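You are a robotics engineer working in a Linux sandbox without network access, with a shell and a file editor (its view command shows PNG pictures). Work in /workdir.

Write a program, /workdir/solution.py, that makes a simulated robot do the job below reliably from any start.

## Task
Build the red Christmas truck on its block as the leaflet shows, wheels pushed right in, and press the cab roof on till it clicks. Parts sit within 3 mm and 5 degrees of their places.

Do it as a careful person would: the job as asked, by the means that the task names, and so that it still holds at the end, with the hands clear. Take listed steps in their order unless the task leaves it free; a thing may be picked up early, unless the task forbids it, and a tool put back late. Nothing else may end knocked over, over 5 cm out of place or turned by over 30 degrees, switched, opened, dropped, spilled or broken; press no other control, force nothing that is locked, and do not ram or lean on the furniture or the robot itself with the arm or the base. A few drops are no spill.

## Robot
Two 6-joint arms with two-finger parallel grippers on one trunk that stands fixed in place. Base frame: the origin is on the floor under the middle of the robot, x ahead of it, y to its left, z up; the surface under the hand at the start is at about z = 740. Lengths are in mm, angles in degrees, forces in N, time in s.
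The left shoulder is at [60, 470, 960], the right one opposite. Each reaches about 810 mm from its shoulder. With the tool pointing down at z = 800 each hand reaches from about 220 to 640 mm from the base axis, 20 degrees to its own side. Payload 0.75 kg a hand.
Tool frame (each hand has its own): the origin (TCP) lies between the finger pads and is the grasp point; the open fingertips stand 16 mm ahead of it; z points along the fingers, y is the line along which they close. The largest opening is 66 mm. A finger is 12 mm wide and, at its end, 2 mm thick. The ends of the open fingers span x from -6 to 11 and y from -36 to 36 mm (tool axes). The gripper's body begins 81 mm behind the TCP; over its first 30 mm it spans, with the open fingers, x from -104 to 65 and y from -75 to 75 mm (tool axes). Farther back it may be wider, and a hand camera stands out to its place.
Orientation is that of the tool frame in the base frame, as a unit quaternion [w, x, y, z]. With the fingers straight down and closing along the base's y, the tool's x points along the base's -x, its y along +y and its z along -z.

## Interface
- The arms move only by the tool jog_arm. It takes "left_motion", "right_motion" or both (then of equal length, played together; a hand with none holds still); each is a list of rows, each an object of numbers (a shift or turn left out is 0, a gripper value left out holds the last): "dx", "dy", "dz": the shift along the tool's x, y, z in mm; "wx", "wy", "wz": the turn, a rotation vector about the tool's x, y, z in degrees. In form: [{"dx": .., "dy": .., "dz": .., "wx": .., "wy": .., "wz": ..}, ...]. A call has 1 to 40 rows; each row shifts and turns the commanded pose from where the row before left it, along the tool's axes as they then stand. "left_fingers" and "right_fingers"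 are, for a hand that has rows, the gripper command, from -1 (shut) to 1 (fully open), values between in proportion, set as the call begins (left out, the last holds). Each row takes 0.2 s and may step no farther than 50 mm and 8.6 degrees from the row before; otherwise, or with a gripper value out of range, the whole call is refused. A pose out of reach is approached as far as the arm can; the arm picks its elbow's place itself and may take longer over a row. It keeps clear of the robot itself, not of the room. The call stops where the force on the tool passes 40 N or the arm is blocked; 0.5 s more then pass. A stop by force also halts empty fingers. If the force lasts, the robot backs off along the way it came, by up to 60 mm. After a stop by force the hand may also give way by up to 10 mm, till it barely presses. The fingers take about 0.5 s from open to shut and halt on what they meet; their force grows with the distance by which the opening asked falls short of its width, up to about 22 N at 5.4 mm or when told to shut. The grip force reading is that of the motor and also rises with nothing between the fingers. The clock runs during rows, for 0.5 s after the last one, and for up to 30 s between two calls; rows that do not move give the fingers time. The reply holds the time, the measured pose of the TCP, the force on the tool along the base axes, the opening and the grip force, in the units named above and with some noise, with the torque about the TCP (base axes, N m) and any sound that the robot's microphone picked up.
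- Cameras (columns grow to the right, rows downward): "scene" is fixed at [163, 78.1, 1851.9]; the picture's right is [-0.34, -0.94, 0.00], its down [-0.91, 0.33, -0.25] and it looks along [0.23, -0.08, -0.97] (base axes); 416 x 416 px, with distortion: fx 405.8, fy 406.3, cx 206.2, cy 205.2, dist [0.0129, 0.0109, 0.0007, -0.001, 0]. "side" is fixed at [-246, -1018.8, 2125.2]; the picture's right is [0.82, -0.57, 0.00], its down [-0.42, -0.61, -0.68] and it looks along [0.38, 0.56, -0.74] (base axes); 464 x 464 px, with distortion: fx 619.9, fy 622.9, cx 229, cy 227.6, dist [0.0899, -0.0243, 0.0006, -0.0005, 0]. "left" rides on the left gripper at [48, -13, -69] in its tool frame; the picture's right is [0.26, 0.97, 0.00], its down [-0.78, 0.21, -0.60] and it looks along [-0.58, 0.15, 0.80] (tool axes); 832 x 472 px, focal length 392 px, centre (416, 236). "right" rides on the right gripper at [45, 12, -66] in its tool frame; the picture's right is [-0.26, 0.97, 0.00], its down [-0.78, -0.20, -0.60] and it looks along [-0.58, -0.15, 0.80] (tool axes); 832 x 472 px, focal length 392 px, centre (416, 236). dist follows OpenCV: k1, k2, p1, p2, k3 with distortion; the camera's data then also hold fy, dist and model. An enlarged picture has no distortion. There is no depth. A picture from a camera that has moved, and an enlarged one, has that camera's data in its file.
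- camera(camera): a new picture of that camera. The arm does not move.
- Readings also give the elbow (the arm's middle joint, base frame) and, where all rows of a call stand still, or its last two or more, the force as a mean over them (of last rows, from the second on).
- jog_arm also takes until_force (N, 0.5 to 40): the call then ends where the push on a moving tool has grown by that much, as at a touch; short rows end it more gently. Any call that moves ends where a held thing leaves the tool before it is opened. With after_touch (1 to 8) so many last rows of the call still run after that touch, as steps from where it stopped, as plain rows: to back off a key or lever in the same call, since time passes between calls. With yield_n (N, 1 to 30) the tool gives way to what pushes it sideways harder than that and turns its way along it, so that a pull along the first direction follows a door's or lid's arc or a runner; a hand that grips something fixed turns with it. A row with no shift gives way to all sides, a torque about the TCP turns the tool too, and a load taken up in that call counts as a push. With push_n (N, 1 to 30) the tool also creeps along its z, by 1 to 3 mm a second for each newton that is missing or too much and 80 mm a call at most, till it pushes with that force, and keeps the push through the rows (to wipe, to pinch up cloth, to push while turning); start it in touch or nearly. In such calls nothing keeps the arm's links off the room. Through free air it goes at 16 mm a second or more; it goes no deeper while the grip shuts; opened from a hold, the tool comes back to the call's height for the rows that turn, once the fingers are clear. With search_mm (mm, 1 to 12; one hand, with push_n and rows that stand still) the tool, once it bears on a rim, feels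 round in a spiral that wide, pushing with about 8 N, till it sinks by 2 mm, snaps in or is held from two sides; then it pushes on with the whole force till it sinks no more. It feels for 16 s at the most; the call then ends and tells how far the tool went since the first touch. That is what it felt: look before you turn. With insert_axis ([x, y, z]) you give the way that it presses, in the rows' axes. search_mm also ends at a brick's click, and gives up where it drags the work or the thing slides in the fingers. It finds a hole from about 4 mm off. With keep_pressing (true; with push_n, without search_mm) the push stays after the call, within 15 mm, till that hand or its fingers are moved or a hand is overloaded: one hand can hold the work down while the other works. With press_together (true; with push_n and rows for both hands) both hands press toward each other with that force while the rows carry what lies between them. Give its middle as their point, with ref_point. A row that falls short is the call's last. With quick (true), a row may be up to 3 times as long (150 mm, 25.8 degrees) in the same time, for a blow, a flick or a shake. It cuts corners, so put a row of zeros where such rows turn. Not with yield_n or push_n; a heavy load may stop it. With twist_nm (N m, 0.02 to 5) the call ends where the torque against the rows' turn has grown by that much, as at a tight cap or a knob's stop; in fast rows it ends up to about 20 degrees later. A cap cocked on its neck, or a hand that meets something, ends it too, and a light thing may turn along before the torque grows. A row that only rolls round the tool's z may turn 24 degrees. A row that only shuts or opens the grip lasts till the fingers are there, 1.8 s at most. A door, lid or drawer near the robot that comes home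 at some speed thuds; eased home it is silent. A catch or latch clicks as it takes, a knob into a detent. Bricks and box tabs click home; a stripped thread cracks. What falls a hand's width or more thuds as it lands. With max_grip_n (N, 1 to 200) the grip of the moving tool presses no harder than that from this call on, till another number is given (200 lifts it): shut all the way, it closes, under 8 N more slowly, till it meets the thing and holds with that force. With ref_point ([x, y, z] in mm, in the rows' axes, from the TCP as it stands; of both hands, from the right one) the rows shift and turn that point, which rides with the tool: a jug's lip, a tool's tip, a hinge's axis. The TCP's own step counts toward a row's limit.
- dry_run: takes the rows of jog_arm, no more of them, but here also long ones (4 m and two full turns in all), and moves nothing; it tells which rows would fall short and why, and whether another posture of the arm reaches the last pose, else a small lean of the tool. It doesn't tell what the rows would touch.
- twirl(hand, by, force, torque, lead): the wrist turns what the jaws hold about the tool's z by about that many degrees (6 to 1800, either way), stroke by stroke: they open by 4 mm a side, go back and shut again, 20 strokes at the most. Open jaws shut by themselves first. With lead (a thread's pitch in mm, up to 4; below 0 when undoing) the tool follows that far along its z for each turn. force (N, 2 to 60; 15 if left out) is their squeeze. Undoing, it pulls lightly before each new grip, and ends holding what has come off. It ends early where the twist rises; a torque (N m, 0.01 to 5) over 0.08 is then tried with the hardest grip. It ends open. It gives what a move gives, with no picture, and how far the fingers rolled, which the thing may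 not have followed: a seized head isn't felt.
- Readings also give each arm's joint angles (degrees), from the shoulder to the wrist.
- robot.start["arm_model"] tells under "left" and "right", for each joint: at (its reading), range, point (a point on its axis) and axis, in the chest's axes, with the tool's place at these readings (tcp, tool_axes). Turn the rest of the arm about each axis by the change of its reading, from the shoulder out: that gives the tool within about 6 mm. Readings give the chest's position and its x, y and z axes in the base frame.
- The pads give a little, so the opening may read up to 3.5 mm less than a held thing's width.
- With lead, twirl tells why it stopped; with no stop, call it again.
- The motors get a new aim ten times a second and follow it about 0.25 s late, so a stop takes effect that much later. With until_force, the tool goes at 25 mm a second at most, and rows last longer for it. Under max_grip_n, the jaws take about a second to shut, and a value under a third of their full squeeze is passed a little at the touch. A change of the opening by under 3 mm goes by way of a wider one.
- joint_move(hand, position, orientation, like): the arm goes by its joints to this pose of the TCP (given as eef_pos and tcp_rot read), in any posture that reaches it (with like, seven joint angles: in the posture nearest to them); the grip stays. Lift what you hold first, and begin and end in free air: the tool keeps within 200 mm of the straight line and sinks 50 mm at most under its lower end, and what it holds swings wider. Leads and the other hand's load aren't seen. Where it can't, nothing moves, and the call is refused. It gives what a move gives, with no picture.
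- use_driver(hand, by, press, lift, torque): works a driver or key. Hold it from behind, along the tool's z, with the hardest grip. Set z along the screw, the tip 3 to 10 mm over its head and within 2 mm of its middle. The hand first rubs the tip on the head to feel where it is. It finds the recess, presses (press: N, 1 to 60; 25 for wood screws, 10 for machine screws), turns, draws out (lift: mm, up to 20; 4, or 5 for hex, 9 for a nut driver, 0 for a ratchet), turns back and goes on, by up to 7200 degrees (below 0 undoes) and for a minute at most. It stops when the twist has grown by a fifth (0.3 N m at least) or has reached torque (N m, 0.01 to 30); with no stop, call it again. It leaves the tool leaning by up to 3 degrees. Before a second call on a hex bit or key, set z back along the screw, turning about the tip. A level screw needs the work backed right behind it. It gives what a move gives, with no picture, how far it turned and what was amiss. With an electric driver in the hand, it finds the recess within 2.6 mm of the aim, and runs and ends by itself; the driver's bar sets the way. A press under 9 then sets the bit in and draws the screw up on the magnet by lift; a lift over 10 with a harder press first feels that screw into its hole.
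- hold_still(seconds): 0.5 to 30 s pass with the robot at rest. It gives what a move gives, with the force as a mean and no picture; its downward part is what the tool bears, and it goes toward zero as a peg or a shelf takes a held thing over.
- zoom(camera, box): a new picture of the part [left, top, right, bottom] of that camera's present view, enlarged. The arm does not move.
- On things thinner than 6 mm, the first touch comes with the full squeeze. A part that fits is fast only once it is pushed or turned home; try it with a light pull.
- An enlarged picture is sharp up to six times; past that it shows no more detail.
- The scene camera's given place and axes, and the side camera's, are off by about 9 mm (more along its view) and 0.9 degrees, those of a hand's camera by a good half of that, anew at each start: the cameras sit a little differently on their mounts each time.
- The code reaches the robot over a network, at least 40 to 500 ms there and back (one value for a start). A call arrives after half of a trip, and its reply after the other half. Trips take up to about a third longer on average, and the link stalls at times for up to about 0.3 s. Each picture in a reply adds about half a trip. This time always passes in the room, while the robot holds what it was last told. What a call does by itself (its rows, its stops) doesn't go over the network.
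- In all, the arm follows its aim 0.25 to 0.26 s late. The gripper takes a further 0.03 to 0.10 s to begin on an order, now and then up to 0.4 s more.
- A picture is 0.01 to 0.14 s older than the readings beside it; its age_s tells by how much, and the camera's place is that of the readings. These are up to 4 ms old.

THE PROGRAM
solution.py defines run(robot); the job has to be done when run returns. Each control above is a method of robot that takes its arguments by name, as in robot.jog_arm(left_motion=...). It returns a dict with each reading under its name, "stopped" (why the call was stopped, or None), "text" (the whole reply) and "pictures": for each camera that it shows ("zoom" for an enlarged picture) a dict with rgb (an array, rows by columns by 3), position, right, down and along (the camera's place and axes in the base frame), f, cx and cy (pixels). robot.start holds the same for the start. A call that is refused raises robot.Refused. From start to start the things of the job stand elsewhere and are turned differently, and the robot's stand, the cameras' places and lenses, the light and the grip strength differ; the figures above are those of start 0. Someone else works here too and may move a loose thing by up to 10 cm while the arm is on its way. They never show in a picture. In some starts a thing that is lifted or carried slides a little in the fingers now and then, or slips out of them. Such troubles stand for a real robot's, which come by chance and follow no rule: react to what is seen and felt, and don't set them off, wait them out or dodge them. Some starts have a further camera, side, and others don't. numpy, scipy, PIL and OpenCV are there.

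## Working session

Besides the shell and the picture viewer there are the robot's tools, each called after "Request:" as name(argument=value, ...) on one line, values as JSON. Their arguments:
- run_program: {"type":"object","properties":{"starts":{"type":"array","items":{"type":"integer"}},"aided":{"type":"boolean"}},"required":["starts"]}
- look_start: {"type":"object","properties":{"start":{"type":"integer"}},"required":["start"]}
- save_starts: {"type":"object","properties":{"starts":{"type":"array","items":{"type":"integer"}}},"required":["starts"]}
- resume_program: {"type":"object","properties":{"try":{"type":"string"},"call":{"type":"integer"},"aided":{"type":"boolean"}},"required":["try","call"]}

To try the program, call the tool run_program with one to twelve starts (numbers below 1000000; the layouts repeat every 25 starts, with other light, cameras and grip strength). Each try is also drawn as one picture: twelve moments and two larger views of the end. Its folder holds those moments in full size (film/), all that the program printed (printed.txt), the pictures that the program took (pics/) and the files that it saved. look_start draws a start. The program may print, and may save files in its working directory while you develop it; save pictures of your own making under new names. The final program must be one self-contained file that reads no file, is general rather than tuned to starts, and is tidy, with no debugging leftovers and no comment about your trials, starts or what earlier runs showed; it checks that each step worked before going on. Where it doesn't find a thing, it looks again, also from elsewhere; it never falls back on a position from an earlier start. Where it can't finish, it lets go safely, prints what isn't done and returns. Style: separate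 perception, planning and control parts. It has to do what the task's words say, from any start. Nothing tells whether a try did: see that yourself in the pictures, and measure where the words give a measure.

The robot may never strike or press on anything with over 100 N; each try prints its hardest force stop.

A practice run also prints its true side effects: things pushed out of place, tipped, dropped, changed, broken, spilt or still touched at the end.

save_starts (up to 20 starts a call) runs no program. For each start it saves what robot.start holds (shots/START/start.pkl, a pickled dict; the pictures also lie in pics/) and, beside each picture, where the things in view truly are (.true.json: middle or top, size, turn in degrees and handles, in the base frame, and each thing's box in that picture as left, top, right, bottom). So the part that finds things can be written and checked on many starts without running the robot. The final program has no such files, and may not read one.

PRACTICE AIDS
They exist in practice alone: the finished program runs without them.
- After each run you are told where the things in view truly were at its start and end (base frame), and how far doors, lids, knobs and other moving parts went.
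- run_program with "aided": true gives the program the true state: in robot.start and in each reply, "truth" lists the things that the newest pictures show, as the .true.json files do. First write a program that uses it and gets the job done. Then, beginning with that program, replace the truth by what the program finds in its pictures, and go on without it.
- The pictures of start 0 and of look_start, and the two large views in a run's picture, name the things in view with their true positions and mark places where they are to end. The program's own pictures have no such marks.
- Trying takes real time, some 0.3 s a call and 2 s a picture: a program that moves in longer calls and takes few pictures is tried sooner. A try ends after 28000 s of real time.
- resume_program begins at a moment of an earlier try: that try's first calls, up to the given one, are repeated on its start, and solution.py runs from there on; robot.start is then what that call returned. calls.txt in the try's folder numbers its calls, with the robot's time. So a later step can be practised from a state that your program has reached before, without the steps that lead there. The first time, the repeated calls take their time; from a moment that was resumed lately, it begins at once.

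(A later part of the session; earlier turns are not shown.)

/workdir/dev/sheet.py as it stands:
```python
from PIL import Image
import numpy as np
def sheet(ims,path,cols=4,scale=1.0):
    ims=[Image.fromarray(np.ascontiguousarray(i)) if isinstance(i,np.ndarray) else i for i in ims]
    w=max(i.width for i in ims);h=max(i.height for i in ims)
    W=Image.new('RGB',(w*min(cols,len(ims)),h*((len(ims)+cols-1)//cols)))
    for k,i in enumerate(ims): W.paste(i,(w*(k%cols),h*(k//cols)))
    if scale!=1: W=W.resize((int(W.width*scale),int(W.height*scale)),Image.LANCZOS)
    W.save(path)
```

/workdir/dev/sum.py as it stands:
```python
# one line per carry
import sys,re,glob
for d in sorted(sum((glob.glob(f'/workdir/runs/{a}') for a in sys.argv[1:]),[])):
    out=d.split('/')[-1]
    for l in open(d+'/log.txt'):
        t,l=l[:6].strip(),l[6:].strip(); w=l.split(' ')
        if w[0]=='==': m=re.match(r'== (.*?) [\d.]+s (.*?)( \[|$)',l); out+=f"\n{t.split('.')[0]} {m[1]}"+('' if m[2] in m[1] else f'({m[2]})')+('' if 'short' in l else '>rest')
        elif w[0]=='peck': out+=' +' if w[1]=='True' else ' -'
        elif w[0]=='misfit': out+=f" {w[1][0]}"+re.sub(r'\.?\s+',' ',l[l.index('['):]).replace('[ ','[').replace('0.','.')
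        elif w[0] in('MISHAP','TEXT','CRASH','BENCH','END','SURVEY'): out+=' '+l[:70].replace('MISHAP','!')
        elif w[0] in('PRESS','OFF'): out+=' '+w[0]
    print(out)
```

Request:
run_program(starts=[1,5,8,10,12], aided=true)

```text
start 1: the program ran to its end; ended at 221 s after 98 calls; force stops 0; side effects: none; picture: runs/024_start1/film.png
truly, at the start (base frame, mm): truck wheel middle [312.0, 100.0, 771.0], turned 89.0 degrees; truck wheel middle [427.0, 83.0, 771.0], turned 114.0 degrees; bed side middle [546.0, 68.0, 766.0], turned -58.0 degrees; stake rail middle [525.0, 145.0, 775.0], turned 0.0 degrees; little fir tree middle [642.0, 243.0, 790.0], turned 95.0 degrees; truck wheel middle [290.0, -174.0, 771.0], turned 0.0 degrees; truck wheel middle [397.0, -195.0, 771.0], turned 116.0 degrees; bed side middle [500.0, -180.0, 766.0], turned 0.0 degrees; stake rail middle [597.0, -372.0, 762.0], turned 167.0 degrees; little fir tree middle [469.0, -296.0, 799.0], turned -169.0 degrees; truck hood middle [294.0, 203.0, 768.0], turned -164.0 degrees; truck cab middle [380.0, -290.0, 789.0], turned 0.0 degrees; radiator grille middle [400.0, 195.0, 773.0], turned 0.0 degrees; tailgate middle [470.0, 210.0, 773.0], turned 0.0 degrees; cab roof middle [290.0, -335.0, 756.0], turned -91.0 degrees; truck chassis middle [422.0, -50.0, 781.0], turned 0.0 degrees
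truly, at the end (base frame, mm): truck wheel middle [343.0, -10.0, 775.0], turned 179.0 degrees; truck wheel middle [497.0, -12.0, 775.0], turned -180.0 degrees; bed side middle [546.0, 68.0, 766.0], turned -58.0 degrees; stake rail middle [525.0, 145.0, 775.0], turned 0.0 degrees; little fir tree middle [642.0, 243.0, 790.0], turned 95.0 degrees; truck wheel middle [262.0, -278.0, 767.0], turned 6.0 degrees; truck wheel middle [342.0, -86.0, 775.0], turned -1.0 degrees; bed side middle [500.0, -180.0, 766.0], turned 0.0 degrees; stake rail middle [597.0, -372.0, 762.0], turned 167.0 degrees; little fir tree middle [469.0, -296.0, 799.0], turned -169.0 degrees; truck hood middle [294.0, 203.0, 768.0], turned -164.0 degrees; truck cab middle [380.0, -290.0, 789.0], turned 0.0 degrees; radiator grille middle [400.0, 195.0, 773.0], turned 0.0 degrees; tailgate middle [470.0, 210.0, 773.0], turned 0.0 degrees; cab roof middle [290.0, -335.0, 756.0], turned -91.0 degrees; red napkin middle [376.0, 425.0, 756.0], its own corners [[355.0, 524.0, 741.0], [283.0, 417.0, 745.0], [344.0, 330.0, 769.0], [477.0, 463.0, 741.0]], 35% lying open
At the rear right wheel: the wheel is no longer where it was.
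At the rear right wheel: no wheel can be brought to its place.
At the rear right wheel: no wheel can be brought to its place.
At the rear right wheel: no wheel can be brought to its place.
At the rear right wheel: no wheel can be brought to its place.
At the rear right wheel: no wheel can be brought to its place.
At the rear right wheel: no wheel can be brought to its place.
At the rear right wheel: no wheel can be brought to its place.
At the rear right wheel: no wheel can be brought to its place.
At the rear right wheel: no wheel can be brought to its place.
At the rear right wheel: no wheel can be brought to its place.
At the rear right wheel: no wheel can be brought to its place.
At the rear right wheel: no wheel can be brought to its place.
At the rear right wheel: no wheel can be brought to its place.
Not done: rear right wheel, cab, hood, roof, grille, left bed side, right bed side, tailgate, rear tree, front tree, left stake rail, right stake rail.

start 5: the program ran to its end; ended at 1536 s after 661 calls; force stops 0; side effects: none; picture: runs/024_start5/film.png
truly, at the start (base frame, mm): truck wheel middle [297.0, 186.0, 771.0], turned -129.0 degrees; truck wheel middle [469.0, 185.0, 771.0], turned -76.0 degrees; bed side middle [567.0, 173.0, 766.0], turned 3.0 degrees; stake rail middle [525.0, 295.0, 775.0], turned 0.0 degrees; little fir tree middle [555.0, 238.0, 799.0], turned 70.0 degrees; truck wheel middle [290.0, -24.0, 771.0], turned 0.0 degrees; truck wheel middle [348.0, -24.0, 771.0], turned -87.0 degrees; bed side middle [500.0, -30.0, 766.0], turned 0.0 degrees; stake rail middle [480.0, -109.0, 771.0], turned -53.0 degrees; little fir tree middle [387.0, -194.0, 799.0], turned 165.0 degrees; truck hood middle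 [315.0, 322.0, 768.0], turned -27.0 degrees; truck cab middle [381.0, -97.0, 789.0], turned -79.0 degrees; radiator grille middle [400.0, 345.0, 773.0], turned 0.0 degrees; tailgate middle [470.0, 360.0, 773.0], turned 0.0 degrees; cab roof middle [290.0, -140.0, 756.0], turned 0.0 degrees; truck chassis middle [422.0, 100.0, 781.0], turned 0.0 degrees
truly, at the end (base frame, mm): truck wheel middle [342.0, 137.0, 775.0], turned -177.0 degrees; truck wheel middle [495.0, 143.0, 775.0], turned -177.0 degrees; bed side middle [496.0, 146.0, 802.0], turned -178.0 degrees; stake rail middle [525.0, 295.0, 775.0], turned 0.0 degrees; little fir tree middle [523.0, 104.0, 826.0], turned 105.0 degrees; truck wheel middle [499.0, 65.0, 775.0], turned 2.0 degrees; truck wheel middle [345.0, 58.0, 775.0], turned 3.0 degrees; bed side middle [499.0, 60.0, 802.0], turned 2.0 degrees; stake rail middle [480.0, -109.0, 771.0], turned -53.0 degrees; little fir tree middle [387.0, -194.0, 799.0], turned 165.0 degrees; truck hood middle [344.0, 97.0, 804.0], turned 3.0 degrees; truck cab middle [408.0, 99.0, 825.0], turned 3.0 degrees; radiator grille middle [303.0, 95.0, 797.0], turned 2.0 degrees; tailgate middle [547.0, 105.0, 797.0], turned 2.0 degrees; cab roof middle [408.0, 99.0, 864.0], turned 3.0 degrees; cross panel middle [397.0, -715.0, 804.0], turned -90.0 degrees
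At the rear tree: the rear tree doesn't sit right.
At the rear tree: the rear tree doesn't sit right.
At the rear tree: the rear tree doesn't sit right.
At the rear tree: the rear tree doesn't sit right.
At the rear tree: the rear tree doesn't sit right.
At the rear tree: the rear tree doesn't sit right.
At the rear tree: the rear tree doesn't sit right.
Not done: rear tree, front tree, left stake rail, right stake rail.

start 8: the program ran to its end; ended at 901 s after 373 calls; force stops 0; side effects: none; picture: runs/024_start8/film.png
truly, at the start (base frame, mm): truck wheel middle [390.0, 74.0, 771.0], turned -180.0 degrees; truck wheel middle [461.0, 41.0, 771.0], turned -88.0 degrees; bed side middle [578.0, 92.0, 766.0], turned -13.0 degrees; stake rail middle [625.0, 145.0, 775.0], turned 0.0 degrees; little fir tree middle [459.0, 112.0, 799.0], turned 108.0 degrees; truck wheel middle [365.0, -180.0, 771.0], turned -150.0 degrees; truck wheel middle [487.0, -154.0, 771.0], turned -67.0 degrees; bed side middle [658.0, -182.0, 766.0], turned -26.0 degrees; stake rail middle [726.0, -371.0, 762.0], turned -109.0 degrees; little fir tree middle [604.0, -313.0, 799.0], turned 142.0 degrees; truck hood middle [389.0, 230.0, 768.0], turned 106.0 degrees; truck cab middle [514.0, -331.0, 789.0], turned -56.0 degrees; radiator grille middle [500.0, 195.0, 773.0], turned 0.0 degrees; tailgate middle [570.0, 210.0, 773.0], turned 0.0 degrees; cab roof middle [390.0, -290.0, 756.0], turned 0.0 degrees; truck chassis middle [522.0, -50.0, 781.0], turned 0.0 degrees
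truly, at the end (base frame, mm): truck wheel middle [590.0, -10.0, 775.0], turned -178.0 degrees; truck wheel middle [437.0, -18.0, 775.0], turned -177.0 degrees; bed side middle [572.0, 90.0, 766.0], turned -12.0 degrees; stake rail middle [619.0, 144.0, 775.0], turned 1.0 degrees; little fir tree middle [452.0, 109.0, 799.0], turned 108.0 degrees; truck wheel middle [594.0, -87.0, 775.0], turned 2.0 degrees; truck wheel middle [441.0, -95.0, 775.0], turned 4.0 degrees; bed side middle [656.0, -183.0, 766.0], turned -25.0 degrees; stake rail middle [726.0, -371.0, 762.0], turned -109.0 degrees; little fir tree middle [603.0, -314.0, 799.0], turned 142.0 degrees; truck hood middle [439.0, -57.0, 804.0], turned -177.0 degrees; truck cab middle [504.0, -53.0, 825.0], turned 3.0 degrees; radiator grille middle [399.0, -59.0, 797.0], turned 3.0 degrees; tailgate middle [563.0, 208.0, 773.0], turned 1.0 degrees; cab roof middle [504.0, -53.0, 864.0], turned -177.0 degrees; red napkin middle [476.0, 425.0, 756.0], its own corners [[455.0, 524.0, 741.0], [383.0, 417.0, 745.0], [444.0, 330.0, 769.0], [577.0, 463.0, 741.0]], 35% lying open
At the left bed side: the right arm was stopped: stopped in row 6 (right hand): the held thing left the tool; the commanded pose is now the measured one.
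At the left bed side: the fingers missed the fence.
At the left bed side: the fingers missed the fence.
At the left bed side: the fingers missed the fence.
At the left bed side: the fingers missed the fence.
At the left bed side: the fingers missed the fence.
At the left bed side: the fingers missed the fence.
At the left bed side: the fingers missed the fence.
At the left bed side: the fingers missed the fence.
At the left bed side: the fingers missed the fence.
At the left bed side: the fingers missed the fence.
At the left bed side: the fingers missed the fence.
At the left bed side: the fingers missed the fence.
At the left bed side: the fingers missed the fence.
At the board: the fingers missed the fence.
At the board: the fingers missed the fence.
At the board: the fingers missed the fence.
Not done: left bed side, right bed side, tailgate, rear tree, front tree, left stake rail, right stake rail.

start 10: the program ran to its end; ended at 1513 s after 660 calls; force stops 0; side effects: none; picture: runs/024_start10/film.png
truly, at the start (base frame, mm): truck wheel middle [340.0, 74.0, 771.0], turned 180.0 degrees; truck wheel middle [471.0, 67.0, 771.0], turned -104.0 degrees; bed side middle [606.0, 53.0, 766.0], turned 168.0 degrees; stake rail middle [609.0, 111.0, 771.0], turned -174.0 degrees; little fir tree middle [662.0, 248.0, 790.0], turned 150.0 degrees; truck wheel middle [340.0, -174.0, 771.0], turned 0.0 degrees; truck wheel middle [420.0, -174.0, 771.0], turned 0.0 degrees; bed side middle [536.0, -164.0, 766.0], turned -27.0 degrees; stake rail middle [372.0, -371.0, 762.0], turned -177.0 degrees; little fir tree middle [636.0, -197.0, 799.0], turned -81.0 degrees; truck hood middle [361.0, 236.0, 768.0], turned 139.0 degrees;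 truck cab middle [448.0, -271.0, 789.0], turned 88.0 degrees; radiator grille middle [450.0, 195.0, 773.0], turned 0.0 degrees; tailgate middle [520.0, 210.0, 773.0], turned 0.0 degrees; cab roof middle [320.0, -271.0, 756.0], turned -12.0 degrees; truck chassis middle [472.0, -50.0, 781.0], turned 0.0 degrees
truly, at the end (base frame, mm): truck wheel middle [398.0, -16.0, 775.0], turned -180.0 degrees; truck wheel middle [551.0, -11.0, 775.0], turned -178.0 degrees; bed side middle [551.0, -8.0, 802.0], turned -178.0 degrees; stake rail middle [625.0, 111.0, 753.0], turned -178.0 degrees; little fir tree middle [668.0, 248.0, 790.0], turned 148.0 degrees; truck wheel middle [554.0, -89.0, 775.0], turned 1.0 degrees; truck wheel middle [400.0, -94.0, 775.0], turned 2.0 degrees; bed side middle [554.0, -93.0, 802.0], turned 1.0 degrees; stake rail middle [372.0, -371.0, 762.0], turned -177.0 degrees; little fir tree middle [578.0, -50.0, 826.0], turned 58.0 degrees; truck hood middle [399.0, -55.0, 804.0], turned 1.0 degrees; truck cab middle [463.0, -53.0, 825.0], turned 2.0 degrees; radiator grille middle [359.0, -56.0, 797.0], turned 1.0 degrees; tailgate middle [602.0, -49.0, 797.0], turned 2.0 degrees; cab roof middle [463.0, -53.0, 864.0], turned 1.0 degrees; red napkin middle [426.0, 425.0, 756.0], its own corners [[405.0, 524.0, 741.0], [333.0, 417.0, 745.0], [394.0, 330.0, 769.0], [527.0, 463.0, 741.0]], 35% lying open
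At the rear tree: the rear tree doesn't sit right.
At the rear tree: the rear tree doesn't sit right.
At the rear tree: the rear tree doesn't sit right.
At the rear tree: the rear tree doesn't sit right.
At the rear tree: the rear tree doesn't sit right.
At the rear tree: the rear tree doesn't sit right.
At the rear tree: the rear tree doesn't sit right.
Not done: rear tree, front tree, left stake rail, right stake rail.

start 12: the program ran to its end; ended at 1632 s after 759 calls; force stops 0; side effects: none; picture: runs/024_start12/film.png
truly, at the start (base frame, mm): truck wheel middle [268.0, 175.0, 771.0], turned -15.0 degrees; truck wheel middle [431.0, 178.0, 771.0], turned 20.0 degrees; bed side middle [521.0, 166.0, 766.0], turned -124.0 degrees; stake rail middle [606.0, 100.0, 762.0], turned -91.0 degrees; little fir tree middle [520.0, 346.0, 799.0], turned -83.0 degrees; truck wheel middle [238.0, -70.0, 762.0], turned -82.0 degrees; truck wheel middle [370.0, -74.0, 771.0], turned 0.0 degrees; bed side middle [474.0, -70.0, 766.0], turned 137.0 degrees; stake rail middle [578.0, -70.0, 771.0], turned 99.0 degrees; little fir tree middle [556.0, -247.0, 799.0], turned -10.0 degrees; truck hood middle [318.0, 302.0, 768.0], turned -44.0 degrees; truck cab middle [431.0, -233.0, 789.0], turned -55.0 degrees; radiator grille middle [400.0, 295.0, 773.0], turned 0.0 degrees; tailgate middle [470.0, 310.0, 773.0], turned 0.0 degrees; cab roof middle [290.0, -190.0, 756.0], turned 0.0 degrees; truck chassis middle [422.0, 50.0, 781.0], turned 0.0 degrees
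truly, at the end (base frame, mm): truck wheel middle [342.0, 87.0, 775.0], turned -179.0 degrees; truck wheel middle [496.0, 91.0, 775.0], turned -177.0 degrees; bed side middle [496.0, 95.0, 802.0], turned -178.0 degrees; stake rail middle [606.0, 100.0, 762.0], turned -91.0 degrees; little fir tree middle [520.0, 346.0, 799.0], turned -83.0 degrees; truck wheel middle [499.0, 13.0, 775.0], turned 1.0 degrees; truck wheel middle [345.0, 8.0, 775.0], turned 3.0 degrees; bed side middle [499.0, 9.0, 802.0], turned 1.0 degrees; stake rail middle [578.0, -70.0, 771.0], turned 99.0 degrees; little fir tree middle [556.0, -247.0, 799.0], turned -10.0 degrees; truck hood middle [344.0, 47.0, 804.0], turned 2.0 degrees; truck cab middle [409.0, 49.0, 825.0], turned 2.0 degrees; radiator grille middle [304.0, 46.0, 797.0], turned 2.0 degrees; tailgate middle [321.0, 262.0, 771.0], turned 120.0 degrees; cab roof middle [409.0, 49.0, 864.0], turned -178.0 degrees; cross panel middle [397.0, -765.0, 804.0], turned -90.0 degrees
At the rear left wheel: the bed side lies otherwise than it seemed.
At the tailgate: the tailgate doesn't sit right.
At the tailgate: the fingers met something on the way to the tailgate.
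At the tailgate: the tailgate isn't seen in the fingers.
At the tailgate: the tailgate isn't seen in the fingers.
Then the tailgate isn't seen in the fingers.
At the tailgate: the tailgate isn't seen in the fingers.
At the tailgate: the tailgate isn't seen in the fingers.
At the tailgate: the tailgate isn't seen in the fingers.
At the tailgate: the tailgate isn't seen in the fingers.
At the tailgate: the tailgate isn't seen in the fingers.
Then the tailgate isn't seen in the fingers.
At the tailgate: the tailgate isn't seen in the fingers.
Not done: tailgate, rear tree, front tree, left stake rail, right stake rail.
```

```bash
cd /workdir; python dev/sum.py '024_start5' '024_start12' '024_start10' | cut -c1-260 | grep -v "^[0-9]* rear tree .*sit right" 
```

```text
024_start10
15 front left wheel + f[.7 .6 .6] c[.3 .8 .6]
84 rear left wheel + f[.3 .3 1.2] c[.5 .7 1.7]
152 front right wheel + f[.1 .7 .1] c[.3 .9 1.1]
227 rear right wheel(bed side)>rest
261 rear right wheel + f[-.2 1.1 .1] c[1 .3 2.1] PRESS c[.2 1.1 1.3]
337 cab + f[.5 .4 .1] c[.1 .4 .2]
394 hood + f[.2 .2 .4] c[-.3 .5 .2]
453 roof OFF TEXT ['heard: snap'] + f[.7 .4 .2] c[.8 .3 .7]
514 grille - f[8 1.8 .7] - f[7.5 2.1 .7] - f[7.5 1.5 .3] - f[7.8 1.4 .5] - f[7.9 3 .7] - f[7.8 1.5 .6] - f[11.5 3.9 .9] - f[11.6 3.4 1.1] - f[8.8 4.1 .6] + f[6 1.9 .7] c[.9 .5 .5] BENCH [54.1 -2.5 -0. ] [0. 0. 0.] [54.1 -2.5 0. ] BENCH [-2.3 2.4 0. ] [0. 0. 0.
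769 left bed side + f[2.3 .6 .6] c[-.4 .4 .1]
832 right bed side + f[.2 .3 .1] c[-.2 .2 .1]
895 tailgate f[5 1.4 4 ] - f[9 .7 3.7] - f[1.2 1.2 4 ] - f[1.3 2.1 4.1] + f[2.9 1.9 5.1] c[1.1 1.4 3.6] PRESS c[.9 1.5 3.1]
024_start12
13 front left wheel + f[.1 .6 .3] c[.6 .9 1.5]
73 rear left wheel(bed side)>rest ! the bed side lies otherwise than it seemed
83 rear left wheel(bed side)>rest
115 rear left wheel + f[7 1.1 2.1] c[.5 .3 1.5]
168 front right wheel + f[1.1 .6 .4] c[.4 .8 .8]
244 rear right wheel + f[6.6 .9 1.6] c[4.7 1 2.4] PRESS c[-0 1.7 2.4]
327 cab OFF + f[.4 .9 .1] c[.3 .3 .1]
384 hood + f[-.1 .5 .3] c[-.2 .5 .6]
437 roof - f[8.2 3.1 .9] - f[8.4 2.5 1 ] - f[7.4 2 .7] TEXT ['heard: snap'] + f[.7 .5 .1] c[.7 .2 1 ]
540 grille + f[4.9 .5 .2] c[.4 .2 .9]
587 left bed side>rest
629 left bed side>rest
671 left bed side + f[-.3 .6 .3] c[-.3 .3 .4]
727 right bed side + f[0 .6 .6] c[-.3 .6 .3]
791 tailgate - f[11.9 4.7 .8] + f[5.5 1.8 1.7] c[4.3 1.4 3.4] PRESS c[6 .9 5.6] PRESS OFF c[6.7 .7 5.9] PRESS OFF c[7 .5 5.1] ! the tailgate doesn't sit right
929 tailgate ! the fingers met something on the way to the tailgate
947 tailgate - f[10 3.4 .8] - f[1.3 3.3 .9] - f[1.5 3 .6] - f[1.5 1.6 .7] - f[1.7 3.5 .9] - f[9.5 1.8 .7] - f[1.5 5.2 .8] + ! the tailgate isn't seen in the fingers
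1130 tailgate - f[9.8 1.8 .8] - f[1.4 2.7 1 ] - f[1.3 3.6 .8] + ! the tailgate isn't seen in the fingers ! the tailgate isn't seen in the fingers
1232 tailgate + ! the tailgate isn't seen in the fingers
1303 tailgate + ! the tailgate isn't seen in the fingers
1376 tailgate + ! the tailgate isn't seen in the fingers
1435 tailgate + ! the tailgate isn't seen in the fingers
1496 tailgate + ! the tailgate isn't seen in the fingers ! the tailgate isn't seen in the fingers
1561 tailgate + ! the tailgate isn't seen in the fingers END cpu 78 MB 202
024_start5
15 front left wheel + f[.7 .8 .8] c[.5 1 1.5]
77 rear left wheel(bed side)>rest
111 rear left wheel + f[2.8 .6 1.5] c[1 .5 2.1] PRESS c[.3 .8 1.6]
193 front right wheel(bed side)>rest
228 front right wheel - f[22.4 4.7 .8] - f[22 3.4 1 ] - f[21.6 .4 1.3] - f[21.6 1.3 1.4] + f[.3 1 .6] c[.3 .9 1 ]
348 rear right wheel + f[1.2 .2 .8] c[1.8 .7 1.6] PRESS c[0 1.2 1.6]
455 cab + f[.4 .5 .3] c[.2 .3 .7]
527 hood - f[1.6 1.4 .4] - f[11.6 2 .7] + f[-.2 .6 .3] c[-.2 .5 .6]
612 roof - f[6.6 .7 .5] - f[8.2 3.2 .9] - f[8 3.5 .8] TEXT ['heard: snap'] + f[.2 .1 .3] c[.4 .1 .6]
711 grille - f[1.5 2 .5] + f[3.6 .4 1.3] c[.7 .1 .4]
782 left bed side + f[.3 .4 .2] c[-.4 .3 .4]
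845 right bed side - f[11.9 2.3 .7] - f[12.3 2.6 .7] - f[11 1.6 .3] + f[-.2 .2 .3] c[-.3 0 .2]
953 tailgate + f[1.2 .4 .4] c[-1.3 .5 1.2]
```

```bash
cd /workdir && grep -n -A32 "CK" runs/024_start8/log.txt | grep -B8 -A22 -m1 "held thing left" | cut -c1-170
```

```text
179- 631.9  L73 watch b0.80 t0.3 c0.65/0.5 True 0.81/0.5 [-0. 0. -0. 0. 0.1 0. ]
180- 631.9  misfit fit grille [2.7 0.4 0.3]
181- 638.6  L74 check b0.72 t0.3 c0.72/0.5 True 0.83/0.6 [ 0.2 -0. -0.3 -0.4 -0.2 -0.1]
182- 641.9  L75 view b0.81 t0.1 c0.71/0.4 True 0.83/0.6 [ 0. 0. -0. -0. 0.1 0. ]
183- 641.9  misfit check grille [0.7 0.1 0.3]
184: 641.9 CK 263
185- 659.4  L76 slide_board b0.80 t0.4 c0.44/0.4 
186- 666.7  grip 39.8 [ 1.2 -0.4 -2.5]
187- 676.9  TEXT ['stopped in row 6 (right hand): the held thing left the tool; the commanded pose is now the measured one']
188- 676.9 MISHAP the right arm was stopped: stopped in row 6 (right hand): the held thing left the tool; the commanded pose is now the measured one
189- 676.9 BENCH [ 52. -12.7 0. ] [0. 0. 0.] [ 52. -12.7 0. ]
190: 678.8 CK 275
191- 682.3  L77 slide_board b0.19 t0.6 c0.17/2.6 
192- 691.2  grip 0.0 [ 0.8 -0. -1.6]
193- 691.2 MISHAP the fingers missed the fence
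194: 693.1 CK 282
195- 695.5  L78 slide_board b0.18 t0.8 c0.08/3.7 
196- 704.7  grip 0.0 [ 1.4 -0.1 -1.7]
197- 704.7 MISHAP the fingers missed the fence
198: 706.8 CK 288
199- 709.2  L79 slide_board b0.20 t0.8 c0.16/4.5 
200- 718.0  grip 0.0 [ 1.3 -1.1 -2.8]
201- 718.0 MISHAP the fingers missed the fence
202: 719.4 CK 294
203- 721.9  L80 slide_board b0.19 t0.9 c0.17/5.2 
204- 730.7  grip 0.0 [ 1. 0.6 -1.9]
205- 730.7 MISHAP the fingers missed the fence
206: 732.1 CK 300
207- 734.5  L81 slide_board b0.20 t0.8 c0.18/5.8 
208- 743.5  grip 0.4 [ 1.6 -1.9 -1.7]
209- 743.5 MISHAP the fingers missed the fence
```

```bash
cd /workdir && cat > dev/lg.sh <<'EOF'
# lg RUN t0 t1 [grep]
awk -v a=$2 -v b=$3 '$1+0>=a && $1+0<=b' /workdir/runs/$1/log.txt | grep -E "${4:-.}" | sed -E 's/ +/ /g; s/\[ /[/g; s/ \]/]/g; s/-?0\. /0 /g; s/-?0\.\]/0]/g; s/0\././g; s/^ ?([0-9]+)\.[0-9]/\1/' | cut -c1-150
EOF
bash dev/lg.sh 024_start10 535 600; echo; bash dev/lg.sh 024_start12 465 520; echo; bash dev/lg.sh 024_start5 250 320
```

```text
539 grip 44.8 [.4 -.4 -.3]
542 L71 watch b.77 t.3 c.00/.4 True .57/5.1 [-.7 .3 -1.8 2.7 .4 .5]
547 L72 watch b.80 t.1 c.56/.4 True .67/1.1 [-1.4 1.8 1.6 2.1 2.1 0]
552 creep True [.4 -.1 1.1]
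552 L73 watch b.80 t.5 c.52/.4 True .69/1.0 [2.1 .3 -.2 -.1 -2.7 .3]
561 land [.7 1.2 -1. .7 1.2 -.9]
564 creep True [-.1 -.8 2.]
567 creep True [.5 -1.4 4.4]
567 peck False
567 misfit fit grille [8. 1.8 .7]
569 L74 watch b.77 t.1 c.37/1.5 True .71/1.2 [.1 .1 .1 0 -.2 -.2]
572 land [-.2 .5 -.7 -.3 .5 -.7]
575 creep True [.1 -1. 1.8]
578 creep True [.5 -1.7 3.9]
578 peck False
578 misfit fit grille [7.5 2.1 .7]
58 L75 watch b.78 t.1 c.37/2.1 True .70/1.2 [-.1 0 .1 .1 .1 .2]
586 land [.3 -.6 1.4 .3 -.6 1.3]
589 creep True [-.6 -.6 1.6]
592 creep True [-.5 -1.3 3.9]
592 peck False
592 misfit fit grille [7.5 1.5 .3]
593 L76 watch b.77 t.1 c.47/.6 True .73/1.3 [.3 0 0 -.4 -.4 -.4]
597 land [-.4 .2 -1.2 -.4 .2 -1.1]

47 L64 watch b.80 t.2 c.79/.4 True .81/.5 [0 -.2 0 -.1 .4 0]
472 creep True [.8 -.1 1.6]
472 L65 watch b.82 t.1 c.79/.4 True .81/.5 [0 0 0 0 0 0]
481 land [.4 -.3 .2 .4 -.3 .4]
483 creep True [2.3 .3 4.2]
486 creep True [2.7 .9 6.6]
486 peck False
486 misfit fit roof [8.2 3.1 .9]
488 L66 watch b.82 t.3 c.78/.4 True .80/.5 [0 0 0 0 0 0]
491 land [.2 -.4 -.3 .3 -.4 -.4]
494 creep True [1.2 .6 4.3]
496 creep True [1.8 1.4 6.8]
496 peck False
496 misfit fit roof [8.4 2.5 1.]
498 L67 watch b.83 t.2 c.79/.4 True .80/.5 [0 0 0 0 0 0]
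504 land [0 -.1 -1.6 .1 -.2 -1.7]
507 creep True [.4 1.2 3.3]
509 creep True [.4 1.1 5.8]
509 peck False
509 misfit fit roof [7.4 2. .7]
511 L68 watch b.83 t.2 c.78/.4 True .81/.5 [0 0 0 0 0 0]
52 land [.8 -.3 -.4 1. -.5 -.5]

253 L36 watch b.78 t.4 c.38/1.2 True .76/1.5 [0 0 0 -.1 -.4 0]
258 creep True [-1.2 -.6 -.5]
258 L37 watch b.80 t.6 c.48/.4 True .80/1.3 [0 0 0 -.1 -.9 0]
265 land [.2 .1 .4]
268 creep True [-3. -4.1 2.]
271 creep True [-4. -6.6 3.3]
271 peck False
271 misfit fit front right wheel [22.4 4.7 .8]
273 L38 watch b.80 t.3 c.51/.4 True .81/1.2 [0 0 0 0 -.2 0]
277 land [.5 .3 .2]
28 creep True [-1.7 -4.2 1.8]
282 creep True [-3. -6.2 2.5]
282 peck False
282 misfit fit front right wheel [22. 3.4 1.]
284 L39 watch b.79 t.4 c.55/.4 True .81/1.2 [0 0 0 0 -.3 0]
291 land [-.3 -1. -.2]
294 creep True [-1.7 -3.2 -.5]
297 creep True [-1.9 -5.9 .5]
297 peck False
297 misfit fit front right wheel [21.6 .4 1.3]
299 L40 watch b.80 t.4 c.55/.4 True .81/1.1 [0 0 0 -.1 -.1 0]
303 land [0 .1 .5]
306 creep True [-.3 -3.6 .4]
308 creep True [-.8 -5.9 .7]
308 peck False
308 misfit fit front right wheel [21.6 1.3 1.4]
31 L41 watch b.80 t.3 c.63/.4 True .82/1.1 [0 0 0 -.1 -.1 0]
314 land [.6 1. 0]
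317 creep True [.4 -1.4 .4]
```

```bash
cd /workdir && sed -i "s/.replace('\[ ','\[').replace('0.','.')/.replace('[ ','[').replace(' 0.',' .').replace('[0.','[.')/" dev/sum.py && sed -i 's#s/-?0\\. /0 /g; s/-?0\\.\\]/0]/g; s/0\\././g;#s/([0-9])\\.([] ])/\\1\\2/g; s/([^0-9])0\\./\\1./g;#' dev/lg.sh && cat dev/show.py dev/crop.py; bash dev/lg.sh 024_start12 790 930 "L[0-9]|==|grip" ; bash dev/lg.sh 024_start12 1230 1300 "L[0-9]|==|grip"; bash dev/lg.sh 024_start10 894 1000 "L[0-9]|==|grip"
```

```text
import sys,glob,os
sys.path.insert(0,'/workdir/dev')
from sheet import sheet
from PIL import Image
if os.path.exists('/tmp/a.png'): os.remove('/tmp/a.png')
d=sys.argv[1]; sc=float(sys.argv[2]); ims=[Image.open(glob.glob(f'/workdir/runs/{d}/L{int(n):03}_*')[0]) for n in sys.argv[3:]]
sheet(ims,'/tmp/a.png',2 if sc>.55 else 3,sc)
# crop.py x0 y0 x1 y1 scale run:n run:n ...
import sys,glob,os,cv2,numpy as np
x0,y0,x1,y1=map(int,sys.argv[1:5]); k=float(sys.argv[5]); ims=[]
for a in sys.argv[6:]:
    if ':' in a: d,a=a.split(':')
    ims.append(cv2.resize(cv2.imread(glob.glob(f'/workdir/runs/{d}/L{int(a):03}_*')[0])[y0:y1,x0:x1],None,fx=k,fy=k,interpolation=cv2.INTER_CUBIC))
n=max(1,min(len(ims),1600//ims[0].shape[1])); ims+=[0*ims[0]]*(-len(ims)%n)
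cv2.imwrite('/tmp/a.png',np.vstack([np.hstack(ims[i:i+n]) for i in range(0,len(ims),n)]))
791 L105 view b.81 t.4 c.63/.4 True .73/.6 [-.2 -0 .3 .2 .5 -.1]
791 == tailgate .2s tailgate [45 260 24] cost 4 l w6 tilt35 gaze9 skew0 spare14 at[0 0 39] short0/0
804 L106 pick b.80 t.5 c.00/.4 True .82/.8 [-.3 -.1 .1 0 .3 .2]
807 L107 pick b.80 t.5 c.00/.4 True .79/.8 [.2 0 .2 -.1 -.3 -0]
813 grip 4.9 [-.1 .7 .3]
815 L108 watch b.80 t.2 c.00/.4 True .71/2.8 [-1.5 -2.5 0 -3.8 1.4 -.1]
820 L109 watch b.81 t.4 c.79/.4 True .81/1.9 [-.1 -2.3 -.2 -3.6 .1 .3]
825 L110 watch b.81 t1.5 c.83/.4 True .80/1.6 [-.1 -0 -.3 -.2 .1 .1]
844 L111 watch b.77 t.4 c.78/.4 True .78/1.6 [-0 .1 .1 .4 .1 -.4]
866 L112 watch b.71 t.8 c.73/.5 True .75/1.8 [.3 1.6 -.3 2.2 -.5 .2]
872 L113 check b.75 t.2 c.75/.5 True .72/2.8 [.5 -.2 .4 .2 .6 -.1]
875 L114 view b.78 t.3 c.70/.4 True .71/2.2 [-.9 1.3 2.2 1.6 .9 .2]
878 L115 press b.78 t.3 c.67/.4 
889 L116 check b.75 t.3 c.66/.5 True .76/1.9 [.3 .7 1.1 2.5 -1.4 -.3]
892 L117 view b.77 t.5 c.68/.4 True .79/1.2 [0 .6 3.7 -.7 .7 .3]
895 L118 press b.78 t.4 c.69/.4 
906 L119 check b.74 t.3 c.69/.5 True .77/2.2 [-.1 .1 1.9 1.1 -.9 -.3]
909 L120 view b.78 t.4 c.68/.4 True .80/1.2 [0 .4 2.8 -.8 .6 .3]
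913 L121 press b.78 t.5 c.71/.4 
923 L122 check b.76 t.2 c.68/.5 True .76/2.3 [-.2 -.1 .9 .6 -.1 -.2]
927 L123 view b.78 t.5 c.69/.4 True .79/1.2 [0 .6 4 -1 .7 .3]
929 == tailgate .1s tailgate [122 5 55] cost 5 l w6 tilt35 gaze9 skew0 spare14 at[0 0 39] short0/0
1232 L156 put_down b.64 t.3 c.58/.4 True .70/1.6 [.6 .5 -.9 .7 -.3 .3]
1232 == tailgate .1s tailgate [35 123 23] cost 6 l w6 tilt25 gaze61 skew5 spare13 at[0 0 39] short0/0
1235 L157 pick b.67 t.3 c.54/.4 True .75/1.2 [-.7 .4 .1 -.4 .6 -.1]
1238 L158 pick b.67 t.2 c.62/.4 True .72/.9 [-0 0 -0 0 0 -0]
1245 grip 4.9 [.8 .4 -.1]
1247 L159 watch b.67 t.4 c.58/.4 True .71/1.0 [5.1 -.9 .1 -.3 -4.7 2.5]
1252 L160 watch b.79 t.4 c.78/.4 True .74/.8 [.1 .2 -.3 .3 -.3 -.2]
1261 L161 watch b.71 t.6 c.78/.4 True .64/.8 [.3 -.1 0 -.1 -.4 -.2]
1285 L162 watch b.69 t.4 c.66/.6 False .00/2.1 [0 0 -0 0 -0 0]
1287 L163 watch b.68 t.4 c.75/.6 True .69/1.9 [.7 .2 .2 .5 -1.1 0]
1294 L164 watch b.80 t.4 c.00/.6 True .72/.9 [-1.2 -.4 -.4 -.5 1.6 -.3]
895 L105 view b.81 t.5 c.74/.4 True .74/.6 [.3 -.2 -.5 -.4 .1 0]
895 == tailgate .1s tailgate [45 260 24] cost 13 l w6 tilt45 gaze11 skew5 spare7 at[0 0 39] short2/0
906 L106 pick b.77 t1.0 c.00/.4 True .74/1.4 [1.1 -.7 -.1 0 -.9 .8]
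909 L107 pick b.78 t.4 c.00/.4 True .77/1.3 [-.2 .2 .3 -.2 .6 -.3]
919 grip 5.1 [.6 -1.7 -.9]
921 L108 watch b.77 t.5 c.00/.4 True .71/1.7 [1.5 -.8 .9 1.1 -3.3 3.2]
926 L109 watch b.80 t.8 c.00/1.1 True .76/1.3 [-.1 .2 .2 .1 .2 .2]
938 L110 watch b.81 t.5 c.76/.6 True .78/1.1 [.3 -.1 -.4 -.1 -.6 .4]
957 L111 watch b.82 t.5 c.79/.6 True .74/1.1 [-.5 -.2 0 -.2 .7 -.1]
972 L112 watch b.80 t.3 c.79/.6 True .77/1.1 [-.1 .3 .1 .4 .1 0]
986 L113 watch b.81 t.4 c.81/.6 True .77/1.1 [.2 .3 -0 .3 -.3 .1]
999 L114 watch b.81 t.5 c.78/.6 True .72/1.2 [.6 .3 -.2 .3 -.9 .3]
```

```bash
cd /workdir && python dev/crop.py 250 120 650 472 1.3 024_start12:110 112 117 162 024_start10:73 110
```

```text
(no output)
```

View /tmp/a.png

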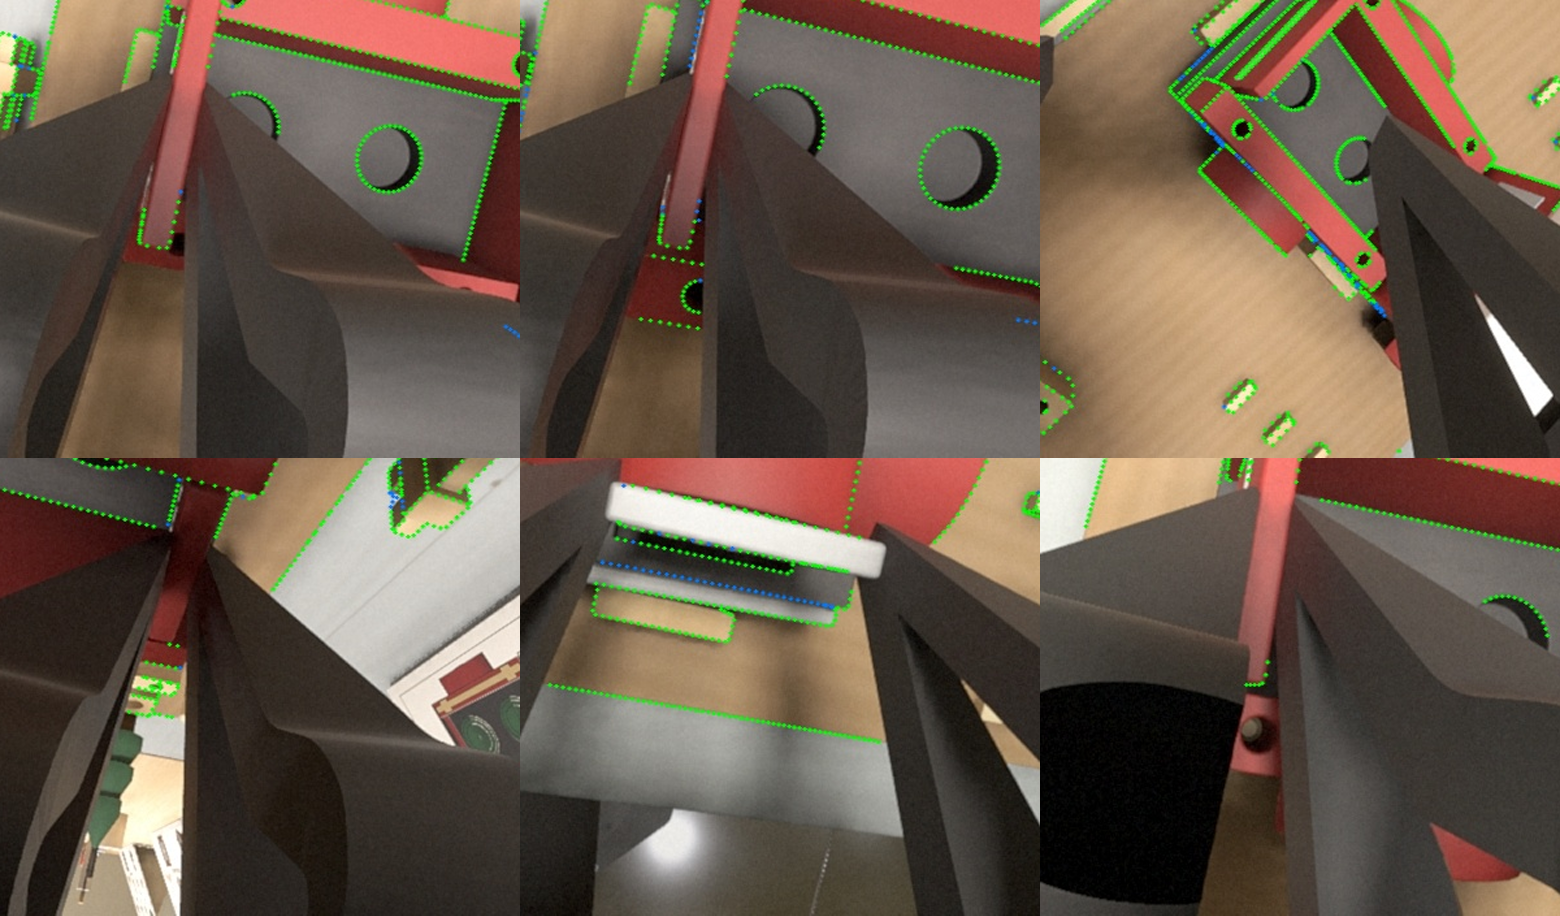

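```bash
cd /workdir && python - <<'EOF'
import pickle,numpy as np
np.set_printoptions(precision=0,suppress=True,linewidth=170)
for s in (8,10):
    R=pickle.load(open(f'runs/024_start{s}/rec.pkl','rb')); print(s); o=[]
    for r in R:
        if r['k']=='jog' and 'drag' in r['tag']: o.append(f"{r['t']:.0f} {(r['T']@[3.9,0,13,1])[:3].round().astype(int)} F{np.round(r['F']).astype(int)}"); z=r['T'][:3,2]
    import re; print(re.sub(' +',' ',' | '.join(o)),z*100)
EOF
```

```text
8
669 [-147 -1 15] F[ 10 11 -10] | 671 [-148 -3 15] F[ 17 18 -10] | 673 [-150 -4 15] F[20 17 -8] | 675 [-157 -4 16] F[13 6 -1] | 677 [-197 13 13] F[-4 -6 1] [ 17.   1. -99.]
10
731 [-148 0 13] F[ 15 19 -10] | 733 [-149 0 13] F[12 9 -9] | 735 [-149 0 13] F[13 9 -2] | 737 [-150 -1 13] F[16 6 0] | 739 [-153 -2 13] F[18 7 -4] | 741 [-158 -3 13] F[17 2 0] | 743 [-165 -3 14] F[18 2 0] | 745 [-176 -1 14] F[16 0 -1] | 747 [-184 -1 14] F[20 3 0] | 749 [-196 2 14] F[19 5 0] | 751 [-203 3 14] F[19 10 1] | 753 [-202 2 14] F[1 2 0] | 1475 [-147 0 14] F[-11 -16 3] | 1477 [-147 0 14] F[-12 -11 2] | 1479 [-147 -1 14] F[-14 -8 -2] | 1481 [-147 -1 14] F[-13 -2 0] | 1483 [-146 -1 13] F[-19 -6 2] | 1485 [-118 -10 14] F[-11 -7 -4] | 1487 [-113 -7 13] F[-19 -14 6] | 1489 [-109 -4 13] F[-21 -19 4] | 1491 [-100 -1 13] F[-21 -16 0] | 1493 [-99 -1 13] F[-21 -13 3] | 1495 [-96 -1 13] F[-15 -11 -9] | 1497 [-88 -4 14] F[2 0 1] [ 12.  -0. -99.]
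```

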